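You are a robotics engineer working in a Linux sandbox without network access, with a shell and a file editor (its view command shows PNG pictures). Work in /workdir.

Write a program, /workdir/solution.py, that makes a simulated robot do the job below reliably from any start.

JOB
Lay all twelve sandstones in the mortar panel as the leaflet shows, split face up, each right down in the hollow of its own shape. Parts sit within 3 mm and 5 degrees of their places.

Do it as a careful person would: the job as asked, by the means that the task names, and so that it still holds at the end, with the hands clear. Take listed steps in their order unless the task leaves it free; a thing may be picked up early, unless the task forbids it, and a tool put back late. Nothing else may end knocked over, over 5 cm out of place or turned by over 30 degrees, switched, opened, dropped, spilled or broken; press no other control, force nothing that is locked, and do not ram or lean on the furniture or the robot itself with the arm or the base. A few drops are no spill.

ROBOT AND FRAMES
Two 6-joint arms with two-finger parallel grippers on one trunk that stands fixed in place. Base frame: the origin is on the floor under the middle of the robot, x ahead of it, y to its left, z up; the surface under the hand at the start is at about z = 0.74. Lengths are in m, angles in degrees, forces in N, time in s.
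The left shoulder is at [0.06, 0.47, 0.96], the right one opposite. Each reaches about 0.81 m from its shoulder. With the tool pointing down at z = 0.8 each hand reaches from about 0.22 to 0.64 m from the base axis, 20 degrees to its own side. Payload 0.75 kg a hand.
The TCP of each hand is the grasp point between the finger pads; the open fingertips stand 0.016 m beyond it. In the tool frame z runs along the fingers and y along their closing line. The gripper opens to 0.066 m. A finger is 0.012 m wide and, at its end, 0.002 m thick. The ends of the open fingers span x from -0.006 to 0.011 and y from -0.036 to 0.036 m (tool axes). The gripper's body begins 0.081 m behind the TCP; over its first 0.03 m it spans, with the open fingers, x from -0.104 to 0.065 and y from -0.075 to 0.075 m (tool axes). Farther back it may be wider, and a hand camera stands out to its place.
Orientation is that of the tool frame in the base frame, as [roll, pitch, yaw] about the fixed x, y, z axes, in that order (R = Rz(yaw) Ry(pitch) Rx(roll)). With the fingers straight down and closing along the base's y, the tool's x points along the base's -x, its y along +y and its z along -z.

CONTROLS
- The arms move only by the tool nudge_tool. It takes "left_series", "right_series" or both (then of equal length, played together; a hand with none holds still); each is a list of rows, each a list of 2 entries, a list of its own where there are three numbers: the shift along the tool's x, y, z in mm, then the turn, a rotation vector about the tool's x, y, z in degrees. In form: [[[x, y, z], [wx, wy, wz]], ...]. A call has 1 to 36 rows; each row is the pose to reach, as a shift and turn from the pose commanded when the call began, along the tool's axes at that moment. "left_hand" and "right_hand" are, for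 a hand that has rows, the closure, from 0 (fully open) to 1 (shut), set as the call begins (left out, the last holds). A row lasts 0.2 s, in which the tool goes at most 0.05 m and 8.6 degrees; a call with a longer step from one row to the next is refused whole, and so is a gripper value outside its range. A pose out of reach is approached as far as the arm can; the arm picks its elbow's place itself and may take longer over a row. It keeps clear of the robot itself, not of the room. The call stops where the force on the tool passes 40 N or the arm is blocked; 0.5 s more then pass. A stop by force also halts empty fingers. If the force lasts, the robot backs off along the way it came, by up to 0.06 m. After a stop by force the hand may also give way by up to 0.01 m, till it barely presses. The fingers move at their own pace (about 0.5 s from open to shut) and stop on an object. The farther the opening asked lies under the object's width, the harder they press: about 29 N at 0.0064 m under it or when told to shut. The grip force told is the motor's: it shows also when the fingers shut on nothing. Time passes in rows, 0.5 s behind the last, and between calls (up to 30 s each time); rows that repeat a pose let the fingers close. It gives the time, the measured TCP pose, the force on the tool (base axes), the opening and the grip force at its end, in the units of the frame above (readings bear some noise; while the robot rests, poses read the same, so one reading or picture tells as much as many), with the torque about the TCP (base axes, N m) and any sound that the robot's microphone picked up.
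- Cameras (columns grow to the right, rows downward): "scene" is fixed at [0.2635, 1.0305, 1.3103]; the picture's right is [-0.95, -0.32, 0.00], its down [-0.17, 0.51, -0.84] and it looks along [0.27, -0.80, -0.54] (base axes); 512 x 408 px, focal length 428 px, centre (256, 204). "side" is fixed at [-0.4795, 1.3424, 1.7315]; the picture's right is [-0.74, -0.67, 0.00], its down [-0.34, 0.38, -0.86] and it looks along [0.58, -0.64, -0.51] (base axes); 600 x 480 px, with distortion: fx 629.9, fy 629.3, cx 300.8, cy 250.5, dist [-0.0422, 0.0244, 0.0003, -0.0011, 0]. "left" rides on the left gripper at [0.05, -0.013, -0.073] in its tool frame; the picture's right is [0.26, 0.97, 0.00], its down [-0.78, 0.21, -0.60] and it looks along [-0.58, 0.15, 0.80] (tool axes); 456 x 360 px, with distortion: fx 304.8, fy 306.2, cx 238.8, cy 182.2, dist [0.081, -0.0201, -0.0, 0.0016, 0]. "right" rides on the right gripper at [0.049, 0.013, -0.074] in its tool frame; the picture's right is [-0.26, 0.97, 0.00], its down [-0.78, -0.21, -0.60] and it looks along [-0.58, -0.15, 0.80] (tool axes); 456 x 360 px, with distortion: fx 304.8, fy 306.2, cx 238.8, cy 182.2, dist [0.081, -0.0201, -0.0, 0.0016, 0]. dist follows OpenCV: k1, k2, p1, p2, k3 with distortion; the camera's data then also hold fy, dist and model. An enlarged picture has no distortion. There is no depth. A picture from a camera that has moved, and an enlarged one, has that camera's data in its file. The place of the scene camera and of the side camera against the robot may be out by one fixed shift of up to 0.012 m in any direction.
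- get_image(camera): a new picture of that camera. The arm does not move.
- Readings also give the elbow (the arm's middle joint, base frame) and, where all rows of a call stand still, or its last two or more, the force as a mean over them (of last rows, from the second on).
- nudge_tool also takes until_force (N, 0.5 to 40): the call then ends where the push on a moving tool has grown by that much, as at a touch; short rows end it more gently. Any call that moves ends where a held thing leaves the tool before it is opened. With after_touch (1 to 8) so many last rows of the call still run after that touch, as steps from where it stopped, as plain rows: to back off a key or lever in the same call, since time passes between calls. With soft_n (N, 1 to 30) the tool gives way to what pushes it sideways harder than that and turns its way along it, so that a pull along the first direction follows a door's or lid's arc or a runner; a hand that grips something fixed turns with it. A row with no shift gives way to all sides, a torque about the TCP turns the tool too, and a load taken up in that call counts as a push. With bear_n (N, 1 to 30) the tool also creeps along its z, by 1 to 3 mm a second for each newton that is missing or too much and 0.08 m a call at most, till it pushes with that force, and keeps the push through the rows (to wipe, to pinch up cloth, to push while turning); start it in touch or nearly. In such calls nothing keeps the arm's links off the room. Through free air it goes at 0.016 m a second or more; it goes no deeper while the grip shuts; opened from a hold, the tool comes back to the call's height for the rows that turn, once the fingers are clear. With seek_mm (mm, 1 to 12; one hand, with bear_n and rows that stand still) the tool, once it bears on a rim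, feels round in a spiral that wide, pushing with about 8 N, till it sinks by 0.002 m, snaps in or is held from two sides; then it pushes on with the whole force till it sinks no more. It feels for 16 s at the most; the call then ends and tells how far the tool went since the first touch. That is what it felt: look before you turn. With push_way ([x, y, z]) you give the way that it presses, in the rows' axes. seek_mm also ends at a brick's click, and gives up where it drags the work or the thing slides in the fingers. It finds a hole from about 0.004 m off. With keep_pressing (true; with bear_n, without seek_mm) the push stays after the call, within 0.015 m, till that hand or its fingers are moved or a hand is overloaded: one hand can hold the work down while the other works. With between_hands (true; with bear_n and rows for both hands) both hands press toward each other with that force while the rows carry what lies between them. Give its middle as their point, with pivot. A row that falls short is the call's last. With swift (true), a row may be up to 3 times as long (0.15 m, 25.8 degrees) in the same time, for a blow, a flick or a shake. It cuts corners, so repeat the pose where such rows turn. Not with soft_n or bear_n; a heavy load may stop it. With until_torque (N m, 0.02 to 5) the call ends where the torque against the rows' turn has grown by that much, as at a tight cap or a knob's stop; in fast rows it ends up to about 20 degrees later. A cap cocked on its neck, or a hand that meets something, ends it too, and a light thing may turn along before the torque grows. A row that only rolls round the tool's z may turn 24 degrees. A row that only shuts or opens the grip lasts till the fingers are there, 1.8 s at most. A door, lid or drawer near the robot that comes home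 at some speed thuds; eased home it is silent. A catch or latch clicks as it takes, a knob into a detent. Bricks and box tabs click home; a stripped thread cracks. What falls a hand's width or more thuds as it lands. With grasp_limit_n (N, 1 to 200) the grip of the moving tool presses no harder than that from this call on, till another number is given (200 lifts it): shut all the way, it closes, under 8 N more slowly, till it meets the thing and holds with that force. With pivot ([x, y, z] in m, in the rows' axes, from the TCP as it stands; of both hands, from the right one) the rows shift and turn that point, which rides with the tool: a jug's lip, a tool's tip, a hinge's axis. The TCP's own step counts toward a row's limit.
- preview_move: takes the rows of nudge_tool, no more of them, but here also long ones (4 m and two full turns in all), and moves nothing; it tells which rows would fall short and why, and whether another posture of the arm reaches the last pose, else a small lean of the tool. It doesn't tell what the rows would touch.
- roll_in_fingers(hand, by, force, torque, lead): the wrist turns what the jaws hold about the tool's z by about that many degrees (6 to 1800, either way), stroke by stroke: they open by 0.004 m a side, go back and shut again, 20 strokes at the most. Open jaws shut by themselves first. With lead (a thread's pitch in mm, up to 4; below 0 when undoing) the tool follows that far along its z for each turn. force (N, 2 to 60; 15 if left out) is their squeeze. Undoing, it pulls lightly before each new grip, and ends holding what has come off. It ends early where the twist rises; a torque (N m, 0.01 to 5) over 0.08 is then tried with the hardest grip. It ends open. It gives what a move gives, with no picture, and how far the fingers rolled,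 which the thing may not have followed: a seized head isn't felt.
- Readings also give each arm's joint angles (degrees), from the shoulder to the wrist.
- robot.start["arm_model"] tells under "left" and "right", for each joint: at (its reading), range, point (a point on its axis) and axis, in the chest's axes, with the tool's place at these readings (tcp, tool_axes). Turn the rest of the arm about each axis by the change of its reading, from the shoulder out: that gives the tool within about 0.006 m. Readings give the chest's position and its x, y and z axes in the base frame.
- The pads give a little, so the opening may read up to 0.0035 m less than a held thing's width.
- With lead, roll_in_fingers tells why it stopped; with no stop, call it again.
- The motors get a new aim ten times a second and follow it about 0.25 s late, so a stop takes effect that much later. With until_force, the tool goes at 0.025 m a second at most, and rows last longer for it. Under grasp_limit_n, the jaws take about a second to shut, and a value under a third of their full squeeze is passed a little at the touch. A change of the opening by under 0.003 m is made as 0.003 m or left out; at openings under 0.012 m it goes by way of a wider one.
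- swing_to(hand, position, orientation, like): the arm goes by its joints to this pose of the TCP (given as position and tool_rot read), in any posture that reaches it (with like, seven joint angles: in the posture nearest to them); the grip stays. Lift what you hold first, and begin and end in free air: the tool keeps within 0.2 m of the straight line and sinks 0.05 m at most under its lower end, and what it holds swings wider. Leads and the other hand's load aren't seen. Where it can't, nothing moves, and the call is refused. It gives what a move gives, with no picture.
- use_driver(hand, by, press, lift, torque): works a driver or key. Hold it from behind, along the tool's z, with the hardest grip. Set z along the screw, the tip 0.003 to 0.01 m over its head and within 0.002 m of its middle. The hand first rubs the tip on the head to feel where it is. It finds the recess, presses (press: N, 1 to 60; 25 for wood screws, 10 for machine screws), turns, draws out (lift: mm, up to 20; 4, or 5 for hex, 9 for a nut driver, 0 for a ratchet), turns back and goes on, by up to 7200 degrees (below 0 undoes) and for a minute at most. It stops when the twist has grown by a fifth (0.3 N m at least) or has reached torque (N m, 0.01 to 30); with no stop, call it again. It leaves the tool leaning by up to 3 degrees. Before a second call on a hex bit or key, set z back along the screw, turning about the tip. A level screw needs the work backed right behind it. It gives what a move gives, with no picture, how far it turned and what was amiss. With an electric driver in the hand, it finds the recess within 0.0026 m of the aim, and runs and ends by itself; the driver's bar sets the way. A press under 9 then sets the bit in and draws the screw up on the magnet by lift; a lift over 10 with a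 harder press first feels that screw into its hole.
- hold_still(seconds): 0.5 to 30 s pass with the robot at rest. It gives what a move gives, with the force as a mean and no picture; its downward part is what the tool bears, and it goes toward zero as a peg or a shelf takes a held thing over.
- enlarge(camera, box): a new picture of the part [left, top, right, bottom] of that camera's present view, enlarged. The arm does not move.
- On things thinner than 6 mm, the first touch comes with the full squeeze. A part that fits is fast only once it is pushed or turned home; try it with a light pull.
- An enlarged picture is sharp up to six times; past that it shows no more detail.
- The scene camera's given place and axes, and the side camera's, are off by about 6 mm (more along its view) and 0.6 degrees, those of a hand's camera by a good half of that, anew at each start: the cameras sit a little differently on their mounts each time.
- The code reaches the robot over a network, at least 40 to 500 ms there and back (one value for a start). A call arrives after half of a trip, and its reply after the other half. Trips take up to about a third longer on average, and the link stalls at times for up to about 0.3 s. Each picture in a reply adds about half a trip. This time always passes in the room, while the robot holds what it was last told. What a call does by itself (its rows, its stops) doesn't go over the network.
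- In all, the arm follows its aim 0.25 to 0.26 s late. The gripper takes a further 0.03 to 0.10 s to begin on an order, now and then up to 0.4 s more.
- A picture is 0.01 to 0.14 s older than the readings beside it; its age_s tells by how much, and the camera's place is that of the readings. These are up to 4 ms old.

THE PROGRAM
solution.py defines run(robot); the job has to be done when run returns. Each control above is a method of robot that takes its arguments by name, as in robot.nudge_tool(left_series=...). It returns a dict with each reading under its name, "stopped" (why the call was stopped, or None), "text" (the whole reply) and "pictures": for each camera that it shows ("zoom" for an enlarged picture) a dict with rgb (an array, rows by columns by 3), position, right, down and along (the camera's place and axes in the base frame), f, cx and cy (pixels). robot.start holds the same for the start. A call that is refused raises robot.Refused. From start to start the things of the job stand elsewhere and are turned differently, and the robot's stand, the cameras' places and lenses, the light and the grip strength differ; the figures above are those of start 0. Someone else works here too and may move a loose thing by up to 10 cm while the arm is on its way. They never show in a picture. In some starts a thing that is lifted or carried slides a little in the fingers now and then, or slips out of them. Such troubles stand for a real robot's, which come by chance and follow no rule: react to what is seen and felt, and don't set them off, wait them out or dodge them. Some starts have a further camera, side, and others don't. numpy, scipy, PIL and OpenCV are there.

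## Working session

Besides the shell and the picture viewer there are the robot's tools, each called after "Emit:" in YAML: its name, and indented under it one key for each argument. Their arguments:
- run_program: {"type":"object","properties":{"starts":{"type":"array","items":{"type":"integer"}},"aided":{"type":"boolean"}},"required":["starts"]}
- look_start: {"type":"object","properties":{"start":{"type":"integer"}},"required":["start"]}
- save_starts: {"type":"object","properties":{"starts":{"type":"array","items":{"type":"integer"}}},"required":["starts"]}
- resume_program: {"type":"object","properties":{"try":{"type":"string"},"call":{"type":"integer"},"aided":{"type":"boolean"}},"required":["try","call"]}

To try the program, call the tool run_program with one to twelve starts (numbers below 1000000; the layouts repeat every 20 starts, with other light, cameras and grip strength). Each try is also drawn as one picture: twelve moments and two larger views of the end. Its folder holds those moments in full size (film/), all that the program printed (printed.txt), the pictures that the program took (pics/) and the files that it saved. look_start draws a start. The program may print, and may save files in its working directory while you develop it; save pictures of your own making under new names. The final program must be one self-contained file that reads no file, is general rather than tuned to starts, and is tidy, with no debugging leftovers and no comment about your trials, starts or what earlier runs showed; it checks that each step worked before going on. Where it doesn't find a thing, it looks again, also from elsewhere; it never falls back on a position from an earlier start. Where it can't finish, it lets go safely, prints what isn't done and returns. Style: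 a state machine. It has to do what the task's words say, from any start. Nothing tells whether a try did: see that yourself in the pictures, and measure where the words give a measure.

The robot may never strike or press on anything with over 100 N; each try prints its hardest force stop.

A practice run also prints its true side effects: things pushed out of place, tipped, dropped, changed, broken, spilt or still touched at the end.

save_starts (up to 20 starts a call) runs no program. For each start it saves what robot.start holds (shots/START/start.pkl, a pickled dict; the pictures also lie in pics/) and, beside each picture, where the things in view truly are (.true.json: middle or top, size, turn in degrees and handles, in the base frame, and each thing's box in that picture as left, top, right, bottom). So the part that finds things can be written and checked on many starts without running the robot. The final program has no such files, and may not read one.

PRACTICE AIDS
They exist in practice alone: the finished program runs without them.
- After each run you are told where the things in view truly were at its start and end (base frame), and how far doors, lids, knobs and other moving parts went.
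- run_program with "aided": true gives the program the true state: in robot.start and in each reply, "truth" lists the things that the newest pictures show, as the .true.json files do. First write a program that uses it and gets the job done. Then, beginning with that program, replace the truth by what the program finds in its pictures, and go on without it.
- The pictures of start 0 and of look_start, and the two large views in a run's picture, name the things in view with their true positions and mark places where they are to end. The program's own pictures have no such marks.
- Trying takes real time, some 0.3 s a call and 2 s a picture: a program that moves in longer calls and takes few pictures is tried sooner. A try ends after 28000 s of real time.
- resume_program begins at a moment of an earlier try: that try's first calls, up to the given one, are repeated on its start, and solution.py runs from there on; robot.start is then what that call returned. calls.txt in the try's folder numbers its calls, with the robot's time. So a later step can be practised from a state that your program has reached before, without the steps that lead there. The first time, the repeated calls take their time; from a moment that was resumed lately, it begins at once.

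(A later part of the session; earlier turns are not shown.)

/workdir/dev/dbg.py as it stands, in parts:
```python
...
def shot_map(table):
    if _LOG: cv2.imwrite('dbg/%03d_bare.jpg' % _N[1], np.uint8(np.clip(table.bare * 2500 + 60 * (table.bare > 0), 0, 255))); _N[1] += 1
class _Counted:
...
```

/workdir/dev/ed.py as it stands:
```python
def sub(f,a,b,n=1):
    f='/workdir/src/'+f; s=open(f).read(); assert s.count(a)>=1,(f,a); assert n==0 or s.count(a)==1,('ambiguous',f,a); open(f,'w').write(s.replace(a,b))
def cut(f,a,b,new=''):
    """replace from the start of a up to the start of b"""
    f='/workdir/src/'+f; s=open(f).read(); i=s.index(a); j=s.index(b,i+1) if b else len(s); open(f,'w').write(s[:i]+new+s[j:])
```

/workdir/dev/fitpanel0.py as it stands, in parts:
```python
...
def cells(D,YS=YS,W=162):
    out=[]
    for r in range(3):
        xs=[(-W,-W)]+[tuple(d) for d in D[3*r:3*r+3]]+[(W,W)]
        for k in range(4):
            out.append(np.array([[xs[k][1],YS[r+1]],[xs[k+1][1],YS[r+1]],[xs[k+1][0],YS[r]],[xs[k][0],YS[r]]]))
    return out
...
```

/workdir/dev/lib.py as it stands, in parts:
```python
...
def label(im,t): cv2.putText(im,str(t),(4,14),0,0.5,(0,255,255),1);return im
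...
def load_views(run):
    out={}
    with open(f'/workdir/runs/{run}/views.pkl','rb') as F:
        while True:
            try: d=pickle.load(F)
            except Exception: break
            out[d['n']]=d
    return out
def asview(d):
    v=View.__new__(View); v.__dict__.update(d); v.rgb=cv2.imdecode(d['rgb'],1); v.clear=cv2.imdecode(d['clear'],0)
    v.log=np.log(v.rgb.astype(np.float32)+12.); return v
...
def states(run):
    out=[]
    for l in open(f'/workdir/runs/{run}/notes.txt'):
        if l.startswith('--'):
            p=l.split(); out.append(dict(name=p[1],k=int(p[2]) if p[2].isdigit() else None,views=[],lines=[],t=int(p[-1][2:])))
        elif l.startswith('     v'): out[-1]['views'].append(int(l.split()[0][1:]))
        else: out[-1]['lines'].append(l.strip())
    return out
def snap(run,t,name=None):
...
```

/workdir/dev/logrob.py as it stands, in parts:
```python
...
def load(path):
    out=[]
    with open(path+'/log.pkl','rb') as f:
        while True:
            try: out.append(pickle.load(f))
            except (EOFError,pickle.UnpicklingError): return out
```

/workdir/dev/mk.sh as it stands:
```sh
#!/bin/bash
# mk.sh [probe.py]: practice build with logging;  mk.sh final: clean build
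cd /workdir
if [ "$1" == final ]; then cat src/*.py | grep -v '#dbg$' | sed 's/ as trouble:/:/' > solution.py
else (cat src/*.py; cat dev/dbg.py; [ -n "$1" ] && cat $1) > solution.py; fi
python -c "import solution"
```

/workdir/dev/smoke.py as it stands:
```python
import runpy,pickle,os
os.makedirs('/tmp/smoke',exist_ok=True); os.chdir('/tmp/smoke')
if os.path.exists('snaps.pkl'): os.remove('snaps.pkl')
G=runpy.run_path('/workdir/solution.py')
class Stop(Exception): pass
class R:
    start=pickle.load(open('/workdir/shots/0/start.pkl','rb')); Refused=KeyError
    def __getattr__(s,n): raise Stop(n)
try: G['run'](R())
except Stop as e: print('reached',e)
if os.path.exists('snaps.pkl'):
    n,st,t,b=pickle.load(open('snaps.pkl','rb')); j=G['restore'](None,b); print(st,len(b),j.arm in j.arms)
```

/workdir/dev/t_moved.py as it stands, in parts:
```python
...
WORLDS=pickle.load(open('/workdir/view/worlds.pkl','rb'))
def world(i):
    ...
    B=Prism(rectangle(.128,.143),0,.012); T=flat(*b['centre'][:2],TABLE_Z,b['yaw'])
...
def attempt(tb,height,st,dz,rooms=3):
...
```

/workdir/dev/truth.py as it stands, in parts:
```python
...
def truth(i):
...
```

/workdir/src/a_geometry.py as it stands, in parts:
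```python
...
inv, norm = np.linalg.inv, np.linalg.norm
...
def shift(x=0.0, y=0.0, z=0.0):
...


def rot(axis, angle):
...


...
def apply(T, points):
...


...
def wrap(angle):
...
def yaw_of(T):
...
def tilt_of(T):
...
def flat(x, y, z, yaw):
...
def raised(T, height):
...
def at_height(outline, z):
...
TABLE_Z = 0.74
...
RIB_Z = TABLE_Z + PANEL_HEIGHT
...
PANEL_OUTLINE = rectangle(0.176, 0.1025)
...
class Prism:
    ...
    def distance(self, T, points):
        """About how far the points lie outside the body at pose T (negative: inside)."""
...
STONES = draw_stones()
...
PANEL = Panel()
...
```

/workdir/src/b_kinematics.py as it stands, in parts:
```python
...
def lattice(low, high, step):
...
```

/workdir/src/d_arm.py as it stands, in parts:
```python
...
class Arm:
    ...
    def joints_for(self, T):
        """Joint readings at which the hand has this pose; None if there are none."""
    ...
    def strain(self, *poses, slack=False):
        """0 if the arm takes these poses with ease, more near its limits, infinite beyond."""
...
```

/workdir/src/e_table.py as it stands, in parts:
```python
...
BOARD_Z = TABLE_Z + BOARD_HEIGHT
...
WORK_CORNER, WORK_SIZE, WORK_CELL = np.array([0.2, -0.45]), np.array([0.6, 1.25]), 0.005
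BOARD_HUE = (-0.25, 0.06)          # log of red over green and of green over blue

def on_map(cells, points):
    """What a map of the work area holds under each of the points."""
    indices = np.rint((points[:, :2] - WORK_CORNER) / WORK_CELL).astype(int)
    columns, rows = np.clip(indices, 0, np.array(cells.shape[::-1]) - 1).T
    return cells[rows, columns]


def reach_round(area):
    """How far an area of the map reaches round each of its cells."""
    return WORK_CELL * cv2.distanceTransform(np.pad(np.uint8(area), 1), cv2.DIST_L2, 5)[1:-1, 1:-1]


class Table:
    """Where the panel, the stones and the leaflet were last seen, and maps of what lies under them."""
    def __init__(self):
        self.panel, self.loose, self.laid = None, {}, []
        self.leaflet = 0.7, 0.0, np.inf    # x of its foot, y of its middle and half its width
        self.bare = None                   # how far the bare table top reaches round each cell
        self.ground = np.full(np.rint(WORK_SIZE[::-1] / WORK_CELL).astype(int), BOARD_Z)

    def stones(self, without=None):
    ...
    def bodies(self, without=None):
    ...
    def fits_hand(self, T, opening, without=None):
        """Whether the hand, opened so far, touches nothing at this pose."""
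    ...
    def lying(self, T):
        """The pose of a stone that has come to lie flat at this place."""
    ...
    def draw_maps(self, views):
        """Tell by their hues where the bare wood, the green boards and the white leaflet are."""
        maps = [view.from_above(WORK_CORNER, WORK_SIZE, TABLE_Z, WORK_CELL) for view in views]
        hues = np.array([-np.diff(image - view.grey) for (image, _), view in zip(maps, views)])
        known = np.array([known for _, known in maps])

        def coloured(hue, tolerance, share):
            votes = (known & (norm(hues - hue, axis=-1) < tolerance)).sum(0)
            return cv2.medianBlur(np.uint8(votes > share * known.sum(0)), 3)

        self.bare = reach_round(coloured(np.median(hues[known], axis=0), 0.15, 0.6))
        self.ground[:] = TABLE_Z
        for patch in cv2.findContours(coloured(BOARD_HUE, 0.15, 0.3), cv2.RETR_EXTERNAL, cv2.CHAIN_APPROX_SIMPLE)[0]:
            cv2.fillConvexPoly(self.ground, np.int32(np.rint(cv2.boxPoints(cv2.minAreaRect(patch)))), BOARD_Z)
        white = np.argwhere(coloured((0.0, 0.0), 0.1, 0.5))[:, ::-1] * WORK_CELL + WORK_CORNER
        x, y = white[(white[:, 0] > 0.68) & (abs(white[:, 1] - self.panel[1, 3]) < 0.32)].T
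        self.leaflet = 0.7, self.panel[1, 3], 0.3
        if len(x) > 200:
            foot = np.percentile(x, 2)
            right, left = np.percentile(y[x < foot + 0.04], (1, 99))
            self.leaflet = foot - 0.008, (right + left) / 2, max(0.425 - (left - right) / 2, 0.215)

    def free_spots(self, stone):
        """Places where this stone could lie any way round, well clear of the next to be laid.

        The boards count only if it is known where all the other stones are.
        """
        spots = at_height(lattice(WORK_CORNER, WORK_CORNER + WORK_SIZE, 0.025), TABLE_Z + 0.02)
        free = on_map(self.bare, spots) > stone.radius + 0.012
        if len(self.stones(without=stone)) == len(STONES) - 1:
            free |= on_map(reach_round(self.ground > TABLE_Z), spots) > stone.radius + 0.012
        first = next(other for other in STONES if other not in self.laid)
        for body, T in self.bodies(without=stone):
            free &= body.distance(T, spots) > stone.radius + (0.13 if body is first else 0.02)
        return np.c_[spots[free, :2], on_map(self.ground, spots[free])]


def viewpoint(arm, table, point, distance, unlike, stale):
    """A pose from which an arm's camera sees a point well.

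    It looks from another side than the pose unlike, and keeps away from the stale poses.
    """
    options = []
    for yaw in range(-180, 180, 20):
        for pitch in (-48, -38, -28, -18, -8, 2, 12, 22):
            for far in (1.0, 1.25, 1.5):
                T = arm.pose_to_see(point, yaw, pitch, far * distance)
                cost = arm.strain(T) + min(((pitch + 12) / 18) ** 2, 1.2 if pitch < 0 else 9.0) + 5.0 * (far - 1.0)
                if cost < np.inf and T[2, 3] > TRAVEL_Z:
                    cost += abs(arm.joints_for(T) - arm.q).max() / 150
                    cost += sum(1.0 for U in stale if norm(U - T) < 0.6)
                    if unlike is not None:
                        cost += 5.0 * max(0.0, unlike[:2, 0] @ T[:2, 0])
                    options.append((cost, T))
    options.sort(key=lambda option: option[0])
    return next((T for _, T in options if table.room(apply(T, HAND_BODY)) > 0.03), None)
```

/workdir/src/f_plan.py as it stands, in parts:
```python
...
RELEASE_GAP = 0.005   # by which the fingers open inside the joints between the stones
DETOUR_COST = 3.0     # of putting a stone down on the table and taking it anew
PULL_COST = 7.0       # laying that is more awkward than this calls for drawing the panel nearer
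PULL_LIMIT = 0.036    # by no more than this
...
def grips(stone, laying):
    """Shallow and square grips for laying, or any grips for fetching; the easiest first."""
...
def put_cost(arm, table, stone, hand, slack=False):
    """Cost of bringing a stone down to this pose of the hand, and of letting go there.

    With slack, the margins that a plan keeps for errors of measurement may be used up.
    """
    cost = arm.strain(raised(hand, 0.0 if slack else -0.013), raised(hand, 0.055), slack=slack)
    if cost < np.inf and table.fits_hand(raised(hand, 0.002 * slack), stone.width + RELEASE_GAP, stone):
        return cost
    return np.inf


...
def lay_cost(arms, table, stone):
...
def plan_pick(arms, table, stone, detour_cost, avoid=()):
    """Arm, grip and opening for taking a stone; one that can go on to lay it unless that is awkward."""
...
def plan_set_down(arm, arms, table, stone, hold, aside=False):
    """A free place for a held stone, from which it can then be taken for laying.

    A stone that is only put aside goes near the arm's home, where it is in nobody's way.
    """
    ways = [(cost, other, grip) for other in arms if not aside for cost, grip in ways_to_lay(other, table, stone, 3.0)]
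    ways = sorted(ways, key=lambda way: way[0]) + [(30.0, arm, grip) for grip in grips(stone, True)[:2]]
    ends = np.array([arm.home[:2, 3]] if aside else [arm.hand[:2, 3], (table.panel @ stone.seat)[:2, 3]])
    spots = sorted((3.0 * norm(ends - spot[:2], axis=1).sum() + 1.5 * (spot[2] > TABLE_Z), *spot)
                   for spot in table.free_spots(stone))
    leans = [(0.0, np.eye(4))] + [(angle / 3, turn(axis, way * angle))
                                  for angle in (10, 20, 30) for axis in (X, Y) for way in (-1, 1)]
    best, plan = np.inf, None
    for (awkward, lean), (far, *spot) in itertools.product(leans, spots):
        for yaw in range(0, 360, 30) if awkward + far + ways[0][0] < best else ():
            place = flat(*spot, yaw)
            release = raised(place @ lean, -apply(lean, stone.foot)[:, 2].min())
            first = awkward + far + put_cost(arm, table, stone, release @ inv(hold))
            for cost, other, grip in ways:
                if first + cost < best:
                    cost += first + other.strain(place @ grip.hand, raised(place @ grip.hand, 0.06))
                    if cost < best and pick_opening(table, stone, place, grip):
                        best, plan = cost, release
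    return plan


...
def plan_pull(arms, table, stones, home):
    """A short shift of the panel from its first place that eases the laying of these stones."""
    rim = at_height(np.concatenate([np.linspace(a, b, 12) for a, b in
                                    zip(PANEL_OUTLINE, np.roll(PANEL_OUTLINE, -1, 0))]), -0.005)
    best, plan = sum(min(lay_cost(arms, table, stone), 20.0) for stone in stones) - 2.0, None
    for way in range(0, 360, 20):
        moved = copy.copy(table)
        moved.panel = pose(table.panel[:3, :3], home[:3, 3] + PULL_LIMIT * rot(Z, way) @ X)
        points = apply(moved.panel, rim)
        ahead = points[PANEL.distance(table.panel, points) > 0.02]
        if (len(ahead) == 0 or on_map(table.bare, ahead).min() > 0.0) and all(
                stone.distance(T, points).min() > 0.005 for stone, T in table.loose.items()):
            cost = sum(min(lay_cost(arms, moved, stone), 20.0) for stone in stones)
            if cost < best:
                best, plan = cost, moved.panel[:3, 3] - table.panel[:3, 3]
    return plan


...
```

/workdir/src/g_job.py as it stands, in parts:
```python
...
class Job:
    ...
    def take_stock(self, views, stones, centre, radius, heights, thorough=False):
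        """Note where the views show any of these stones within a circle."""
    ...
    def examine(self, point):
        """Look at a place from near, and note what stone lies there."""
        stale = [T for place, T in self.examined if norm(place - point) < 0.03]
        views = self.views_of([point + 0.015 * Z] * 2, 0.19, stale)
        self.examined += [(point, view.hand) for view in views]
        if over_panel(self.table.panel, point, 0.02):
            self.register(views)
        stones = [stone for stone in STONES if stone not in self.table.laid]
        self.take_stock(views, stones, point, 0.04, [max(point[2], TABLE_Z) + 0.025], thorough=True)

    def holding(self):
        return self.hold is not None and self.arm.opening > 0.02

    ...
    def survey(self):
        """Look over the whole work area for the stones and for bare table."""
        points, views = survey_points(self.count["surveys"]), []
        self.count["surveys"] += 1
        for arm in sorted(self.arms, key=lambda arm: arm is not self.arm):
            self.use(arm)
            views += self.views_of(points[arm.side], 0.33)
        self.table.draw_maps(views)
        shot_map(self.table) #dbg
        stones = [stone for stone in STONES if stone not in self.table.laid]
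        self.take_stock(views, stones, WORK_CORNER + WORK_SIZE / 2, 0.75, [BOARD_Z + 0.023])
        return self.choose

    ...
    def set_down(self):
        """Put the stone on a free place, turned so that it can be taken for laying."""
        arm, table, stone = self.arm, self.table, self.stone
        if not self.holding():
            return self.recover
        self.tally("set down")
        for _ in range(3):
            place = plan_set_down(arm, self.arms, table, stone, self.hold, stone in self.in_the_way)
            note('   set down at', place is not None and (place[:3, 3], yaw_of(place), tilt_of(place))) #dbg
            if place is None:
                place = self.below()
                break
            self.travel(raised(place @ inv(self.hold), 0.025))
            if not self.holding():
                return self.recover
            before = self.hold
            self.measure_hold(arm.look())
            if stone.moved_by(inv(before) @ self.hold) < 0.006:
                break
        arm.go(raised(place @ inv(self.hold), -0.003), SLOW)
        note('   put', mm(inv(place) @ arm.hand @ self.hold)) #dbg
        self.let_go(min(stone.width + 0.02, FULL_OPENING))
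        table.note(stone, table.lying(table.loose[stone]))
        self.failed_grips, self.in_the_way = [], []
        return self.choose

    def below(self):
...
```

```bash
cd /workdir/dev; export OMP_NUM_THREADS=1; for r in 011_start14 011_start6 011_start7 011_start8 017_start26 017_start34 021_start28 021_start34 021_start48; do echo $r; grep "panel at" ../runs/$r/notes.txt; grep -A16 "^-- pull_panel" ../runs/$r/notes.txt | grep "pull \|pulled" | sed -n '1p;$p' | cut -c1-140; grep -A40 "^-- pull_panel" ../runs/$r/notes.txt | grep "panel search" | head -1; python - <<E
from lib import *
try:
    j=snap('$r',1e6); print('   end', j.table.panel[:2,3]*1000, 'moved %.1f'%(1000*norm((j.table.panel-j.panel_home)[:2,3])), 'turn %.1f'%wrap(yaw_of(j.table.panel)-yaw_of(j.panel_home)))
except Exception as e: print(repr(e))
E
done; sed -n 120,259p ../src/a_geometry.py
```

```text
011_start14
   panel at [502.6 133.  766. ] -89.59527911907742
   pull [-0.  0.  0.] [0.4 0.2 0.8]
   pulled 72 39.9 [-36.1  17.4   1.2] [20.3, -9.0, 8.5]
   panel search (0.8485075272992341, np.float64(0.8386027214514786), 471, array([ 0.1, -0.2,  1. , -2.1, -0.4,  0.6]))
FileNotFoundError(2, 'No such file or directory')
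011_start6
   panel at [495.6 132.9 766. ] -89.99766333387294
   pull [-0.  0.  0.] [0.4 0.2 0.8]
   pulled 72 41.5 [-37.5  18.3   0.1] [18.7, -8.8, 12.4]
   panel search (0.8257459782559984, np.float64(0.8025083268788216), 484, array([ 0.1, -0. ,  1.4, -2.4, -0.4,  0.3]))
FileNotFoundError(2, 'No such file or directory')
011_start7
   panel at [502.7 136.5 766. ] -87.94263120540076
   pull [-0.  0.  0.] [0.4 0.2 0.8]
   pulled 72 39.5 [-35.6  17.7   2.4] [18.4, -8.8, 9.6]
   panel search (0.8379487341656888, np.float64(0.8111854227175497), 469, array([ 0.2,  0. ,  1.1, -1.9, -0.4,  0.4]))
FileNotFoundError(2, 'No such file or directory')
011_start8
   panel at [502.   54.6 766. ] -178.10320796196442
   pull [-0.  0.  0.] [0.4 0.1 0.8]
   pull None None
   panel search (0.8235047374271292, np.float64(0.8119685090092901), 466, array([ 0.2, -0. , -0.9,  3.9,  0.2,  0. ]))
FileNotFoundError(2, 'No such file or directory')
017_start26
   panel at [495.7 132.9 766. ] -89.9817244318937
   pull [-0.  0.  0.] [0.4 0.2 0.8]
   pulled 78 40.8 [-37.   17.8   1.2] [24.7, -10.1, 7.2]
   panel search (0.8765816338939247, np.float64(0.8573595264332671), 364, array([-0.1, -0.1,  0.3, -1.4, -1. , -0.1]))
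   end [462.2  146.21] moved 36.1 turn 0.4
017_start34
   panel at [502.7 132.8 766. ] -89.64393324636879
   pull [-0.  0.  0.] [0.4 0.2 0.8]
   pulled 72 40.8 [-36.8  18.3   2.4] [17.6, -7.5, 10.7]
   panel search (0.9015845755958481, np.float64(0.8798404214380994), 471, array([ 0. , -0.3,  1. , -1.9,  0.2,  0.4]))
   end [469.68 146.45] moved 35.8 turn 1.0
021_start28
   panel at [502.4  54.8 766. ] -178.28372513183467
   pull [-0.  0.  0.] [0.4 0.1 0.8]
   pulled 66 44.0 [-32.8  29.3   2.9] [16.5, -12.8, 7.0]
   panel search (0.8706589409170198, np.float64(0.8546130588305864), 487, array([ 0.1, -0. ,  1.3, -1.6, -3.6,  0.3]))
   end [474.76  82.61] moved 39.3 turn 1.3
021_start34
   panel at [502.6 132.7 766. ] -89.67217448652885
   pull [-0.  0.  0.] [0.4 0.2 0.8]
   pulled 72 41.0 [-36.9  18.5   1.8] [18.6, -8.2, 10.9]
   panel search (0.9009223155893329, np.float64(0.8815040761448111), 468, array([ 0.1, -0.3,  0.9, -2.1, -0.1,  0.7]))
   end [469.52 146.94] moved 36.0 turn 0.9
021_start48
   panel at [502.1  54.7 766. ] -178.18946250687242
   pull [-0.  0.  0.] [0.4 0.1 0.8]
   pulled 72 44.4 [-25.6  36.4   4. ] [12.7, -17.5, 9.3]
   panel search (0.8824772770441346, np.float64(0.8770501136755623), 462, array([ 0.2, -0.1, -1.1,  3.9,  0.6,  0.1]))
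   end [478.84  87.07] moved 39.9 turn -1.0
# The panel and its stones, as the leaflet draws them
# ---------------------------------------------------------------------------------------------
# Panel frame: origin in the middle of the plane of the mortar ribs, label on the -y side.
# Stone frame: origin in the centre of the underside, axes as the panel's once it is laid.

TABLE_Z = 0.74
BOARD_HEIGHT = 0.012
PANEL_HEIGHT = 0.026
RIB_Z = TABLE_Z + PANEL_HEIGHT
HOLLOW_DEPTH = 0.013
PANEL_OUTLINE = rectangle(0.176, 0.1025)
FIELD = rectangle(0.162, 0.0885)
HALF_RIB, HALF_JOINT, SPLIT_RISE = 0.003, 0.006, 0.0006
BED_JOINTS_MM = (88.5, 29.5, -20.5, -88.5)
CROSS_JOINTS_MM = (  # per row: x of each joint at the row's upper and lower side
    ((-71.6, -84.2), (-14.8, 2.9), (106.4, 90.2)),
    ((-100.9, -85.1), (22.0, 6.2), (69.1, 87.3)),
    ((-52.4, -69.4), (-4.2, 10.3), (94.2, 82.0)))
LEAFLET_ROWS = (  # steps 2 to 4: colour and thickness (mm) of each stone
    (("brown", 26), ("yellow", 24), ("beige", 25), ("orange", 26)),
    (("beige", 25), ("red", 26), ("yellow", 24), ("cream", 25)),
    (("orange", 24), ("cream", 25), ("brown", 26), ("yellow", 24)))
TINTS = {  # log of red over green, green over blue and brightness, against the grey of the ribs
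    "brown": (0.18, 0.22, -0.59), "yellow": (0.14, 0.48, -0.18), "beige": (0.09, 0.21, -0.2),
    "orange": (0.31, 0.42, -0.4), "red": (0.4, 0.19, -0.52), "cream": (0.04, 0.145, 0.02)}


class Edges:
    """Points along the straight edges of a drawing, with the edges' directions."""

    def __init__(self):
        self.points, self.along = np.zeros((0, 3)), np.zeros((0, 3))
        self.faces, self.kind = np.zeros((0, 2, 3)), np.zeros(0, int)

    def add(self, a, b, faces, kind, spacing):
        """faces: the outward normals of the two faces that meet in the edge."""
        count = max(2, int(round(norm(b - a) / spacing)))
        t = (np.arange(count)[:, None] + 0.75) / (count + 0.5)
        self.points = np.r_[self.points, a + t * (b - a)]
        self.along = np.r_[self.along, np.tile(unit(b - a), (count, 1))]
        self.faces = np.r_[self.faces, np.tile(faces, (count, 1, 1))]
        self.kind = np.r_[self.kind, np.full(count, kind)]


RIB_EDGE, FRAME_EDGE, TOP_EDGE, FOOT_EDGE, CORNER_EDGE, FINGER_EDGE = range(6)


class Prism:
    """Upright convex body over an outline."""

    def __init__(self, outline, low, high):
        self.outline = outline
        self.foot, self.top = at_height(outline, low), at_height(outline, high)
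        self.corners = np.r_[self.foot, self.top]
        self.sides = -at_height(inward_normals(outline), 0.0)
        self.planes = np.r_[self.sides, [Z, -Z]]
        self.offsets = np.r_[(self.sides * self.foot).sum(1), high, -low]

    def distance(self, T, points):
        """About how far the points lie outside the body at pose T (negative: inside)."""
        return (apply(inv(T), points) @ self.planes.T - self.offsets).max(-1)

    def moved_by(self, change):
        """How far a change of the body's pose moves its corners, at most."""
        return norm(apply(change, self.corners) - self.corners, axis=1).max()

    def hides(self, T, eye, points, margin):
        """Which points the body at pose T hides from the eye."""
        to_body = inv(T)
        eye = apply(to_body, eye)
        rate = (apply(to_body, points) - eye) @ self.planes.T
        rate[abs(rate) < 1e-9] = 1e-9
        t = (self.offsets + margin - self.planes @ eye) / rate
        enter = np.where(rate < 0, t, 0.0).max(1)
        leave = np.where(rate > 0, t, 1.0).min(1)
        return enter < np.minimum(leave, 1.0)


class Stone(Prism):
    def __init__(self, row, column, cell, colour, thickness):
        outline = inset(cell, HALF_JOINT)
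        moments = cv2.moments(np.float32(outline * 1000))
        centre = np.array([moments["m10"], moments["m01"]]) / moments["m00"] / 1000
        self.row, self.colour, self.height = row, colour, thickness
        self.name = f"{colour} stone (row {row + 1}, place {column + 1})"
        super().__init__(outline - centre, 0.0, self.height)
        self.seat = shift(*centre, -HOLLOW_DEPTH)
        self.hollow = inset(cell, HALF_RIB)
        self.width = np.ptp(outline[:, 1])
        self.mid_y = (self.outline[:, 1].min() + self.outline[:, 1].max()) / 2
        self.grip_span = self.outline[[0, 3], 0].max() + 0.012, self.outline[[1, 2], 0].min() - 0.012
        self.radius = norm(self.outline, axis=1).max()
        self.mass = 2300.0 * moments["m00"] * 1e-6 * thickness
        self.face = at_height(np.concatenate([self.outline * share for share in (0.2, 0.45, 0.7)]), thickness)
        self.edges = Edges()
        for k, side in enumerate(self.sides):
            n = (k + 1) % 4
            self.edges.add(self.top[k], self.top[n], (side, Z), TOP_EDGE, 0.005)
            self.edges.add(self.foot[k], self.foot[n], (side, -Z), FOOT_EDGE, 0.005)
            self.edges.add(self.foot[n], self.top[n], (side, self.sides[n]), CORNER_EDGE, 0.005)


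def draw_stones():
    stones = []
    for row, (joints, kinds) in enumerate(zip(CROSS_JOINTS_MM, LEAFLET_ROWS)):
        upper, lower = BED_JOINTS_MM[row:row + 2]
        ends = [(FIELD[0, 0] * 1000,) * 2, *joints, (FIELD[1, 0] * 1000,) * 2]
        for column, (colour, thickness) in enumerate(kinds):
            left, right = ends[column:column + 2]
            cell = [[left[1], lower], [right[1], lower], [right[0], upper], [left[0], upper]]
            stones.append(Stone(row, column, np.array(cell) / 1000, colour, thickness / 1000 + SPLIT_RISE))
    return stones


STONES = draw_stones()


class Panel(Prism):
    def __init__(self):
        super().__init__(PANEL_OUTLINE, -PANEL_HEIGHT, 0.0)
        self.edges = Edges()
        for stone in STONES:
            rim = at_height(stone.hollow, 0.0)
            for k, wall in enumerate(at_height(inward_normals(stone.hollow), 0.0)):
                self.edges.add(rim[k], rim[(k + 1) % 4], (wall, Z), RIB_EDGE, 0.008)
        border = at_height(inset(FIELD, -0.0008), 0.0)
        for k, side in enumerate(self.sides):
            n = (k + 1) % 4
            self.edges.add(border[n], border[k], (Z, Z), RIB_EDGE, 0.008)
            self.edges.add(self.top[k], self.top[n], (side, Z), FRAME_EDGE, 0.008)
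            self.edges.add(self.foot[k], self.foot[n], (side, -Z), FOOT_EDGE, 0.012)


PANEL = Panel()


def over_panel(panel, point, margin=0.005):
    return PANEL.distance(panel, [[*point[:2], RIB_Z]])[0] < margin
```

```bash
cd /workdir/dev; cp -r ../src /tmp/src_v5; cat > e1.py <<'E'
from ed import *
sub('f_plan.py',"PULL_COST = 7.0 ","PULL_COST = 4.5 ")
sub('f_plan.py','''    With slack, the margins that a plan keeps for errors of measurement may be used up.
    """
    cost = arm.strain(raised(hand, 0.0 if slack else -0.013), raised(hand, 0.055), slack=slack)
    if cost < np.inf and table.fits_hand(raised(hand, 0.002 * slack), stone.width + RELEASE_GAP, stone):
        return cost
    return np.inf
''','''    With slack, the margins that a plan keeps for errors of measurement may be used up.
    """
    release = raised(hand, 0.0035 * slack)
    cost = arm.strain(release if slack else raised(hand, -0.013), raised(hand, 0.055), slack=slack)
    return cost if cost < np.inf and table.fits_hand(release, stone.width + RELEASE_GAP, stone) else np.inf
''')
sub('f_plan.py','''    for (awkward, lean), (far, *spot) in itertools.product(leans, spots):
        for yaw in range(0, 360, 30) if awkward + far + ways[0][0] < best else ():
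            place = flat(*spot, yaw)
''','''    for (awkward, lean), (far, *spot) in itertools.product(leans, spots):
        if awkward + far + ways[0][0] < best:
            place = flat(*spot)
''')
sub('f_plan.py',"on_map(table.bare, ahead).min() > 0.0)","on_map(table.bare, ahead).all())")
sub('e_table.py','''def reach_round(area):
    """How far an area of the map reaches round each of its cells."""
    return WORK_CELL * cv2.distanceTransform(np.pad(np.uint8(area), 1), cv2.DIST_L2, 5)[1:-1, 1:-1]
''','''def well_inside(area):
    """The cells of an area of the map that are 15 mm from its edge or more."""
    return WORK_CELL * cv2.distanceTransform(np.pad(np.uint8(area), 1), cv2.DIST_L2, 5)[1:-1, 1:-1] > 0.015


def distance_map(body, T):
    """How far each cell of the map is from a body, seen from above."""
    x, y = np.meshgrid(*(corner + WORK_CELL * np.arange(cells) for corner, cells in zip(WORK_CORNER, MAP_SHAPE[::-1])))
    middle = np.full_like(x, apply(T, body.corners)[:, 2].mean())
    return body.distance(T, np.stack([x, y, middle], -1).reshape(-1, 3)).reshape(MAP_SHAPE)
''')
sub('e_table.py','''BOARD_HUE =''','''MAP_SHAPE = tuple(np.rint(WORK_SIZE[::-1] / WORK_CELL).astype(int))
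BOARD_HUE =''')
sub('e_table.py',"np.array(cells.shape[::-1]) - 1).T","np.array(MAP_SHAPE[::-1]) - 1).T")
sub('e_table.py','''        self.bare = None                   # how far the bare table top reaches round each cell
        self.ground = np.full(np.rint(WORK_SIZE[::-1] / WORK_CELL).astype(int), BOARD_Z)
''','''        self.bare = None                   # where the table top bears nothing but the panel and stones
        self.ground = np.full(MAP_SHAPE, BOARD_Z)
''')
sub('e_table.py','''        self.bare = reach_round(coloured(np.median(hues[known], axis=0), 0.15, 0.6))
''','''        wood = coloured(np.median(hues[known], axis=0), 0.15, 0.6)
        self.bare = cv2.morphologyEx(wood, cv2.MORPH_CLOSE, np.ones((5, 5), np.uint8)) > 0
''')
cut('e_table.py','    def free_spots(self, stone):','def viewpoint(','''    def complete_maps(self):
        """There is bare table under and behind the panel and the stones, unless a board lies there."""
        for body, T in self.bodies():
            self.bare |= distance_map(body, T) < 0.03
        self.bare &= self.ground == TABLE_Z

    def free_spots(self, stone):
        """Places (x, y, z, yaw) where this stone could lie, well clear of the next to be laid.

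        The boards count only if it is known where all the other stones are.
        """
        free = well_inside(self.bare)
        if len(self.stones(without=stone)) == len(STONES) - 1:
            free |= well_inside(self.ground > TABLE_Z)
        first = next(other for other in STONES if other not in self.laid)
        for body, T in self.bodies(without=stone):
            free &= distance_map(body, T) > (0.14 if body is first else 0.028)
        points = at_height(lattice(WORK_CORNER, WORK_CORNER + WORK_SIZE, 0.025), 0.0)
        footprint = np.r_[stone.face, stone.rim(6)]
        return [(*point[:2], height, yaw) for yaw in range(0, 360, 30)
                for point, height in zip(points, on_map(self.ground, points))
                if on_map(free, point[None])[0] and on_map(free, point + footprint @ rot(Z, yaw).T).all()]


''')
sub('a_geometry.py','''    def moved_by(self, change):''','''    def rim(self, count):
        """So many points along each of the body's top edges."""
        return np.concatenate([np.linspace(a, b, count) for a, b in zip(self.top, np.roll(self.top, -1, 0))])

    def moved_by(self, change):''')
sub('f_plan.py','''    rim = at_height(np.concatenate([np.linspace(a, b, 12) for a, b in
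                                    zip(PANEL_OUTLINE, np.roll(PANEL_OUTLINE, -1, 0))]), -0.005)
''','')
sub('f_plan.py',"points = apply(moved.panel, rim)","points = apply(moved.panel, PANEL.rim(12) - 0.005 * Z)")
sub('g_job.py','''        shot_map(self.table) #dbg
        stones = [stone for stone in STONES if stone not in self.table.laid]
        self.take_stock(views, stones, WORK_CORNER + WORK_SIZE / 2, 0.75, [BOARD_Z + 0.023])
''','''        stones = [stone for stone in STONES if stone not in self.table.laid]
        self.take_stock(views, stones, WORK_CORNER + WORK_SIZE / 2, 0.75, [BOARD_Z + 0.023])
        self.table.complete_maps()
        shot_map(self.table) #dbg
''')
E
cat ed.py; python e1.py; sed -i 's/np.uint8(np.clip(table.bare \* 2500 + 60 \* (table.bare > 0), 0, 255))/np.uint8(table.bare * 120 + 255 * (table.ground > TABLE_Z))/' dbg.py; grep -n "def flat" -A6 ../src/a_geometry.py; grep -n "ahead" ../src/f_plan.py
```

```text
def sub(f,a,b,n=1):
    f='/workdir/src/'+f; s=open(f).read(); assert s.count(a)>=1,(f,a); assert n==0 or s.count(a)==1,('ambiguous',f,a); open(f,'w').write(s.replace(a,b))
def cut(f,a,b,new=''):
    """replace from the start of a up to the start of b"""
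    f='/workdir/src/'+f; s=open(f).read(); i=s.index(a); j=s.index(b,i+1) if b else len(s); open(f,'w').write(s[:i]+new+s[j:])
76:def flat(x, y, z, yaw):
77-    return pose(rot(Z, yaw), (x, y, z))
78-
79-
80-def levelled(T, z=None):
81-    return flat(T[0, 3], T[1, 3], T[2, 3] if z is None else z, yaw_of(T))
82-
236:        ahead = points[PANEL.distance(table.panel, points) > 0.02]
237:        if (len(ahead) == 0 or on_map(table.bare, ahead).all()) and all(
```

```bash
cd /workdir/dev; export OMP_NUM_THREADS=1; cat > e2.py <<'E'
from ed import *
sub('f_plan.py','''        if (len(ahead) == 0 or on_map(table.bare, ahead).all()) and all(
                stone.distance(T, points).min() > 0.005 for stone, T in table.loose.items()):
''','''        if on_map(table.bare, ahead).all() and all(stone.distance(T, points).min() > 0.005
                                                   for stone, T in table.loose.items()):
''')
sub('g_job.py','''        self.failed_grips, self.in_the_way = [], []
        return self.choose
''','''        self.failed_grips, self.in_the_way = [], []
        return self.choose if self.count["set down", stone] % 4 else self.survey
''')
E
python e2.py; cat > mkworlds.py <<'E'
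from lib import *
import os
TR=pickle.load(open('/workdir/view/tr.pkl','rb'))
W={}
for d in sorted(glob.glob('/workdir/runs/01[157]_*')+glob.glob('/workdir/runs/02[1-9]_*')):
    r=os.path.basename(d); S=[s for s in states(r) if s['name']=='survey']
    if not S: continue
    V=load_views(r); views=[asview(V[n]) for n in S[0]['views']]; i=int(r[9:])%20
    tb=Table(); tr=truth(i); tp=tr['mortar panel']; tb.panel=flat(*tp['centre'][:2],RIB_Z,tp['yaw']); tb.draw_maps(views)
    for k,st in enumerate(STONES): t=tr[k]; tb.loose[st]=flat(*t['centre'][:2],t['centre'][2]-.0125,t['yaw'])
    tb.complete_maps()
    W[r]=W[i]=dict(bare=tb.bare,ground=tb.ground,leaflet=tb.leaflet)
pickle.dump(W,open('/workdir/view/worlds.pkl','wb'))
ims=[label(cv2.cvtColor(np.uint8(w['bare']*120+255*(w['ground']>TABLE_Z)),cv2.COLOR_GRAY2BGR),r[1:3]+'_'+r[9:]) for r,w in W.items() if isinstance(r,str)]
ims+=[ims[0]*0]*(-len(ims)%11)
cv2.imwrite('/workdir/view/a.png',np.vstack([np.hstack(ims[k:k+11]) for k in range(0,len(ims),11)]))
E
time python mkworlds.py
```

```text
real	0m8.388s
user	0m6.101s
sys	0m1.411s
```

View /workdir/view/a.png

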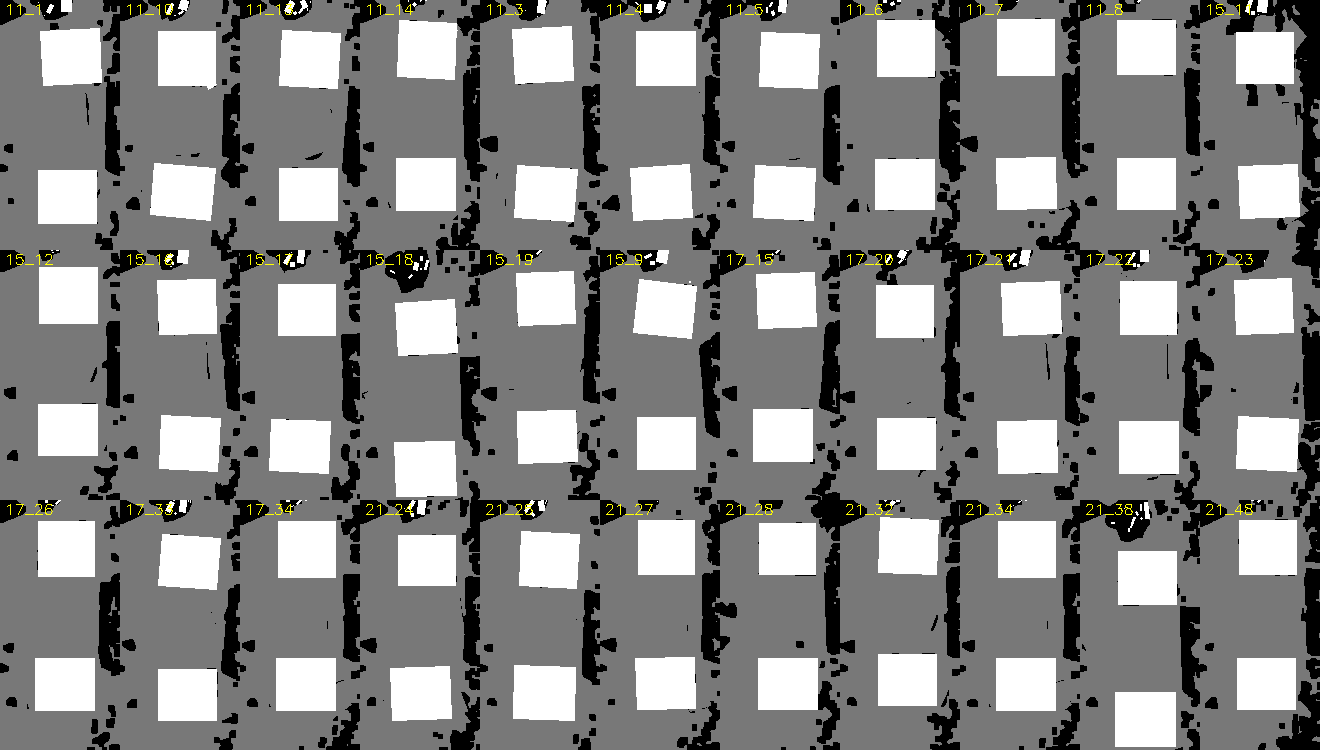

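```bash
cd /workdir/dev; export OMP_NUM_THREADS=1; cat > t_spots.py <<'E'
from t_moved import *
runs=[r for r in WORLDS if isinstance(r,str)][int(sys.argv[1])::2]
for r in runs:
    i=int(r[9:])%20; WORLDS[i]=WORLDS[r]; tb,height=world(i); o=[]; t0=time.time(); tm=0
    L=[lay_cost(A,tb,st) for st in STONES]
    if max(L)>PULL_COST:
        mv=plan_pull(A,tb,[st for st,c in zip(STONES,L) if c>1],tb.panel); o.append('pull %s'%(mv if mv is None else np.round(mv[:2]*1000)))
        if mv is not None: tb.panel=shift(*mv)@tb.panel
    for k,st in enumerate(STONES):
        pp,log=attempt(tb,height,st,0.); P=tb.loose.pop(st)
        if pp is None: o.append('%d:FAIL'%k)
        elif pp[1] not in grips(st,True):
            t=time.time(); pp[0].q=pp[0].joints_for(raised(P@pp[1].hand,.03)); d=plan_set_down(pp[0],A,tb,st,inv(pp[1].square)); tm=max(tm,time.time()-t)
            s='%d:%s'%(k,'NOSPOT' if d is None else '%d,%d%s'%(*d[:2,3]*1000,' t%d'%tilt_of(d) if tilt_of(d)>1 else ''))
            if d is not None:
                tb.loose[st]=tb.lying(d); p2=plan_pick(A,tb,st,2*DETOUR_COST); del tb.loose[st]
                if p2 is None or p2[1] not in grips(st,True): s+='AGAIN'
            o.append(s)
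        tb.laid.append(st)
    print(r,'%.0fs'%tm,' '.join(o),flush=True)
E
(timeout 560 python t_spots.py 0 > /tmp/a.txt 2>&1 &  timeout 560 python t_spots.py 1 > /tmp/b.txt 2>&1; wait); cat /tmp/a.txt /tmp/b.txt | cut -c1-170
```

```text
011_start1 1s 0:320,-24 3:344,-125 4:344,-24 5:344,-24 8:320,-49 10:320,-49
011_start13 1s 0:344,25 3:344,-49 4:320,-49 5:368,0 8:320,-49 10:416,49 11:368,75
011_start3 1s 0:272,-24 3:296,-49 5:296,-49 10:272,-24 11:368,275
011_start5 1s 0:344,-99 4:344,-49 5:416,25 8:344,-24 10:368,25
011_start7 1s pull [-34.  12.] 0:272,-75 3:320,-125 4:320,-49 5:320,-49 7:320,100 8:320,-49
015_start11 1s 0:344,49 4:320,-49 5:368,0 8:344,25 10:368,25 11:368,49
015_start16 1s 0:344,0 3:344,-125 4:344,-24 5:344,-24 8:320,-49 10:320,-49 11:320,125
015_start18 1s 0:320,150 4:320,-49 5:344,75 8:320,-49 10:320,-49 11:344,150
015_start9 1s 0:320,0 4:344,0 5:320,-49 8:320,-49 10:320,0
017_start20 1s 0:368,49 3:320,-99 4:344,25 5:368,25 7:368,75 8:344,25 10:368,49
017_start22 1s 0:320,-49 3:344,-125 4:344,-24 5:344,-24 8:320,-49 10:320,-49
017_start26 1s pull [-28.  23.] 0:272,-75 3:320,-125 4:320,-49 5:320,-49 7:320,125 8:296,-49 10:296,-49
017_start34 1s pull [-28.  23.] 0:296,-49 3:344,-125 4:320,-49 5:320,-49 8:296,-49 10:296,-49 11:296,125
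021_start25 1s 0:344,-99 4:344,-49 5:416,25 8:344,-24 10:368,25
021_start28 1s pull [-28.  23.] 0:296,-200 4:344,-125 5:296,-125 8:296,-125 10:296,-99
021_start34 1s pull [-28.  23.] 0:296,-49 3:344,-125 4:320,-49 5:320,-49 8:296,-49 10:296,-49 11:296,125
021_start48 1s pull [-28.  23.] 0:296,-200 4:344,-125 5:296,-125 8:296,-125 10:320,-99
011_start10 1s 0:344,25 3:344,-49 4:344,25 5:392,25 7:416,25 8:344,-24 10:440,25 11:416,25
011_start14 1s pull [-28.  23.] 0:296,-49 3:320,-125 4:320,-49 5:320,-49 8:296,-49 10:296,-49 11:296,125
011_start4 1s 0:320,-149 3:320,-49 4:344,-125 5:320,-75 8:320,-99 10:320,-49 11:272,225
011_start6 1s pull [-28.  23.] 0:272,-75 3:320,-125 4:320,-49 5:320,-49 7:320,125 8:296,-49 10:296,-49
011_start8 1s pull [-28.  23.] 0:296,-200 4:344,-125 5:296,-125 8:296,-125 10:296,-99
015_start12 1s 0:320,-99 4:296,-99 5:296,-75 8:296,-99 10:296,-99
015_start17 1s 0:320,-24 4:344,-24 5:344,-24 8:320,-49 10:320,-49
015_start19 1s 0:320,-75 3:320,-75 4:320,-49 5:320,-49 10:344,-75 11:464,300
017_start15 1s pull [-34.  12.] 0:296,-75 4:296,-49 5:296,-49 8:296,-49 10:296,-49
017_start21 1s 0:320,-24 3:344,-125 4:344,-24 5:344,-24 8:320,-49 10:320,-49
017_start23 1s 0:272,-24 3:296,-49 5:296,-49 10:272,-24 11:440,300
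017_start33 1s 0:344,25 3:344,-49 4:320,-49 5:368,0 8:320,-49 10:416,49 11:368,75
021_start24 1s 0:344,-149 3:344,-24 4:344,-125 5:344,-49 8:320,-99 10:320,-49 11:368,300
021_start27 1s pull [-34.  12.] 0:272,-75 3:344,-125 4:320,-49 5:320,-49 7:320,100 8:320,-49
021_start32 1s 0:320,-99 4:296,-99 5:296,-75 8:296,-99 10:296,-99
021_start38 1s 0:320,150 4:320,-49 5:344,75 8:320,-49 10:344,0 11:344,150
```

```bash
cd /workdir; dev/mk.sh; python dev/smoke.py 2>&1 | tail -3
```

```text
reached swing_to
start 1764 True
```

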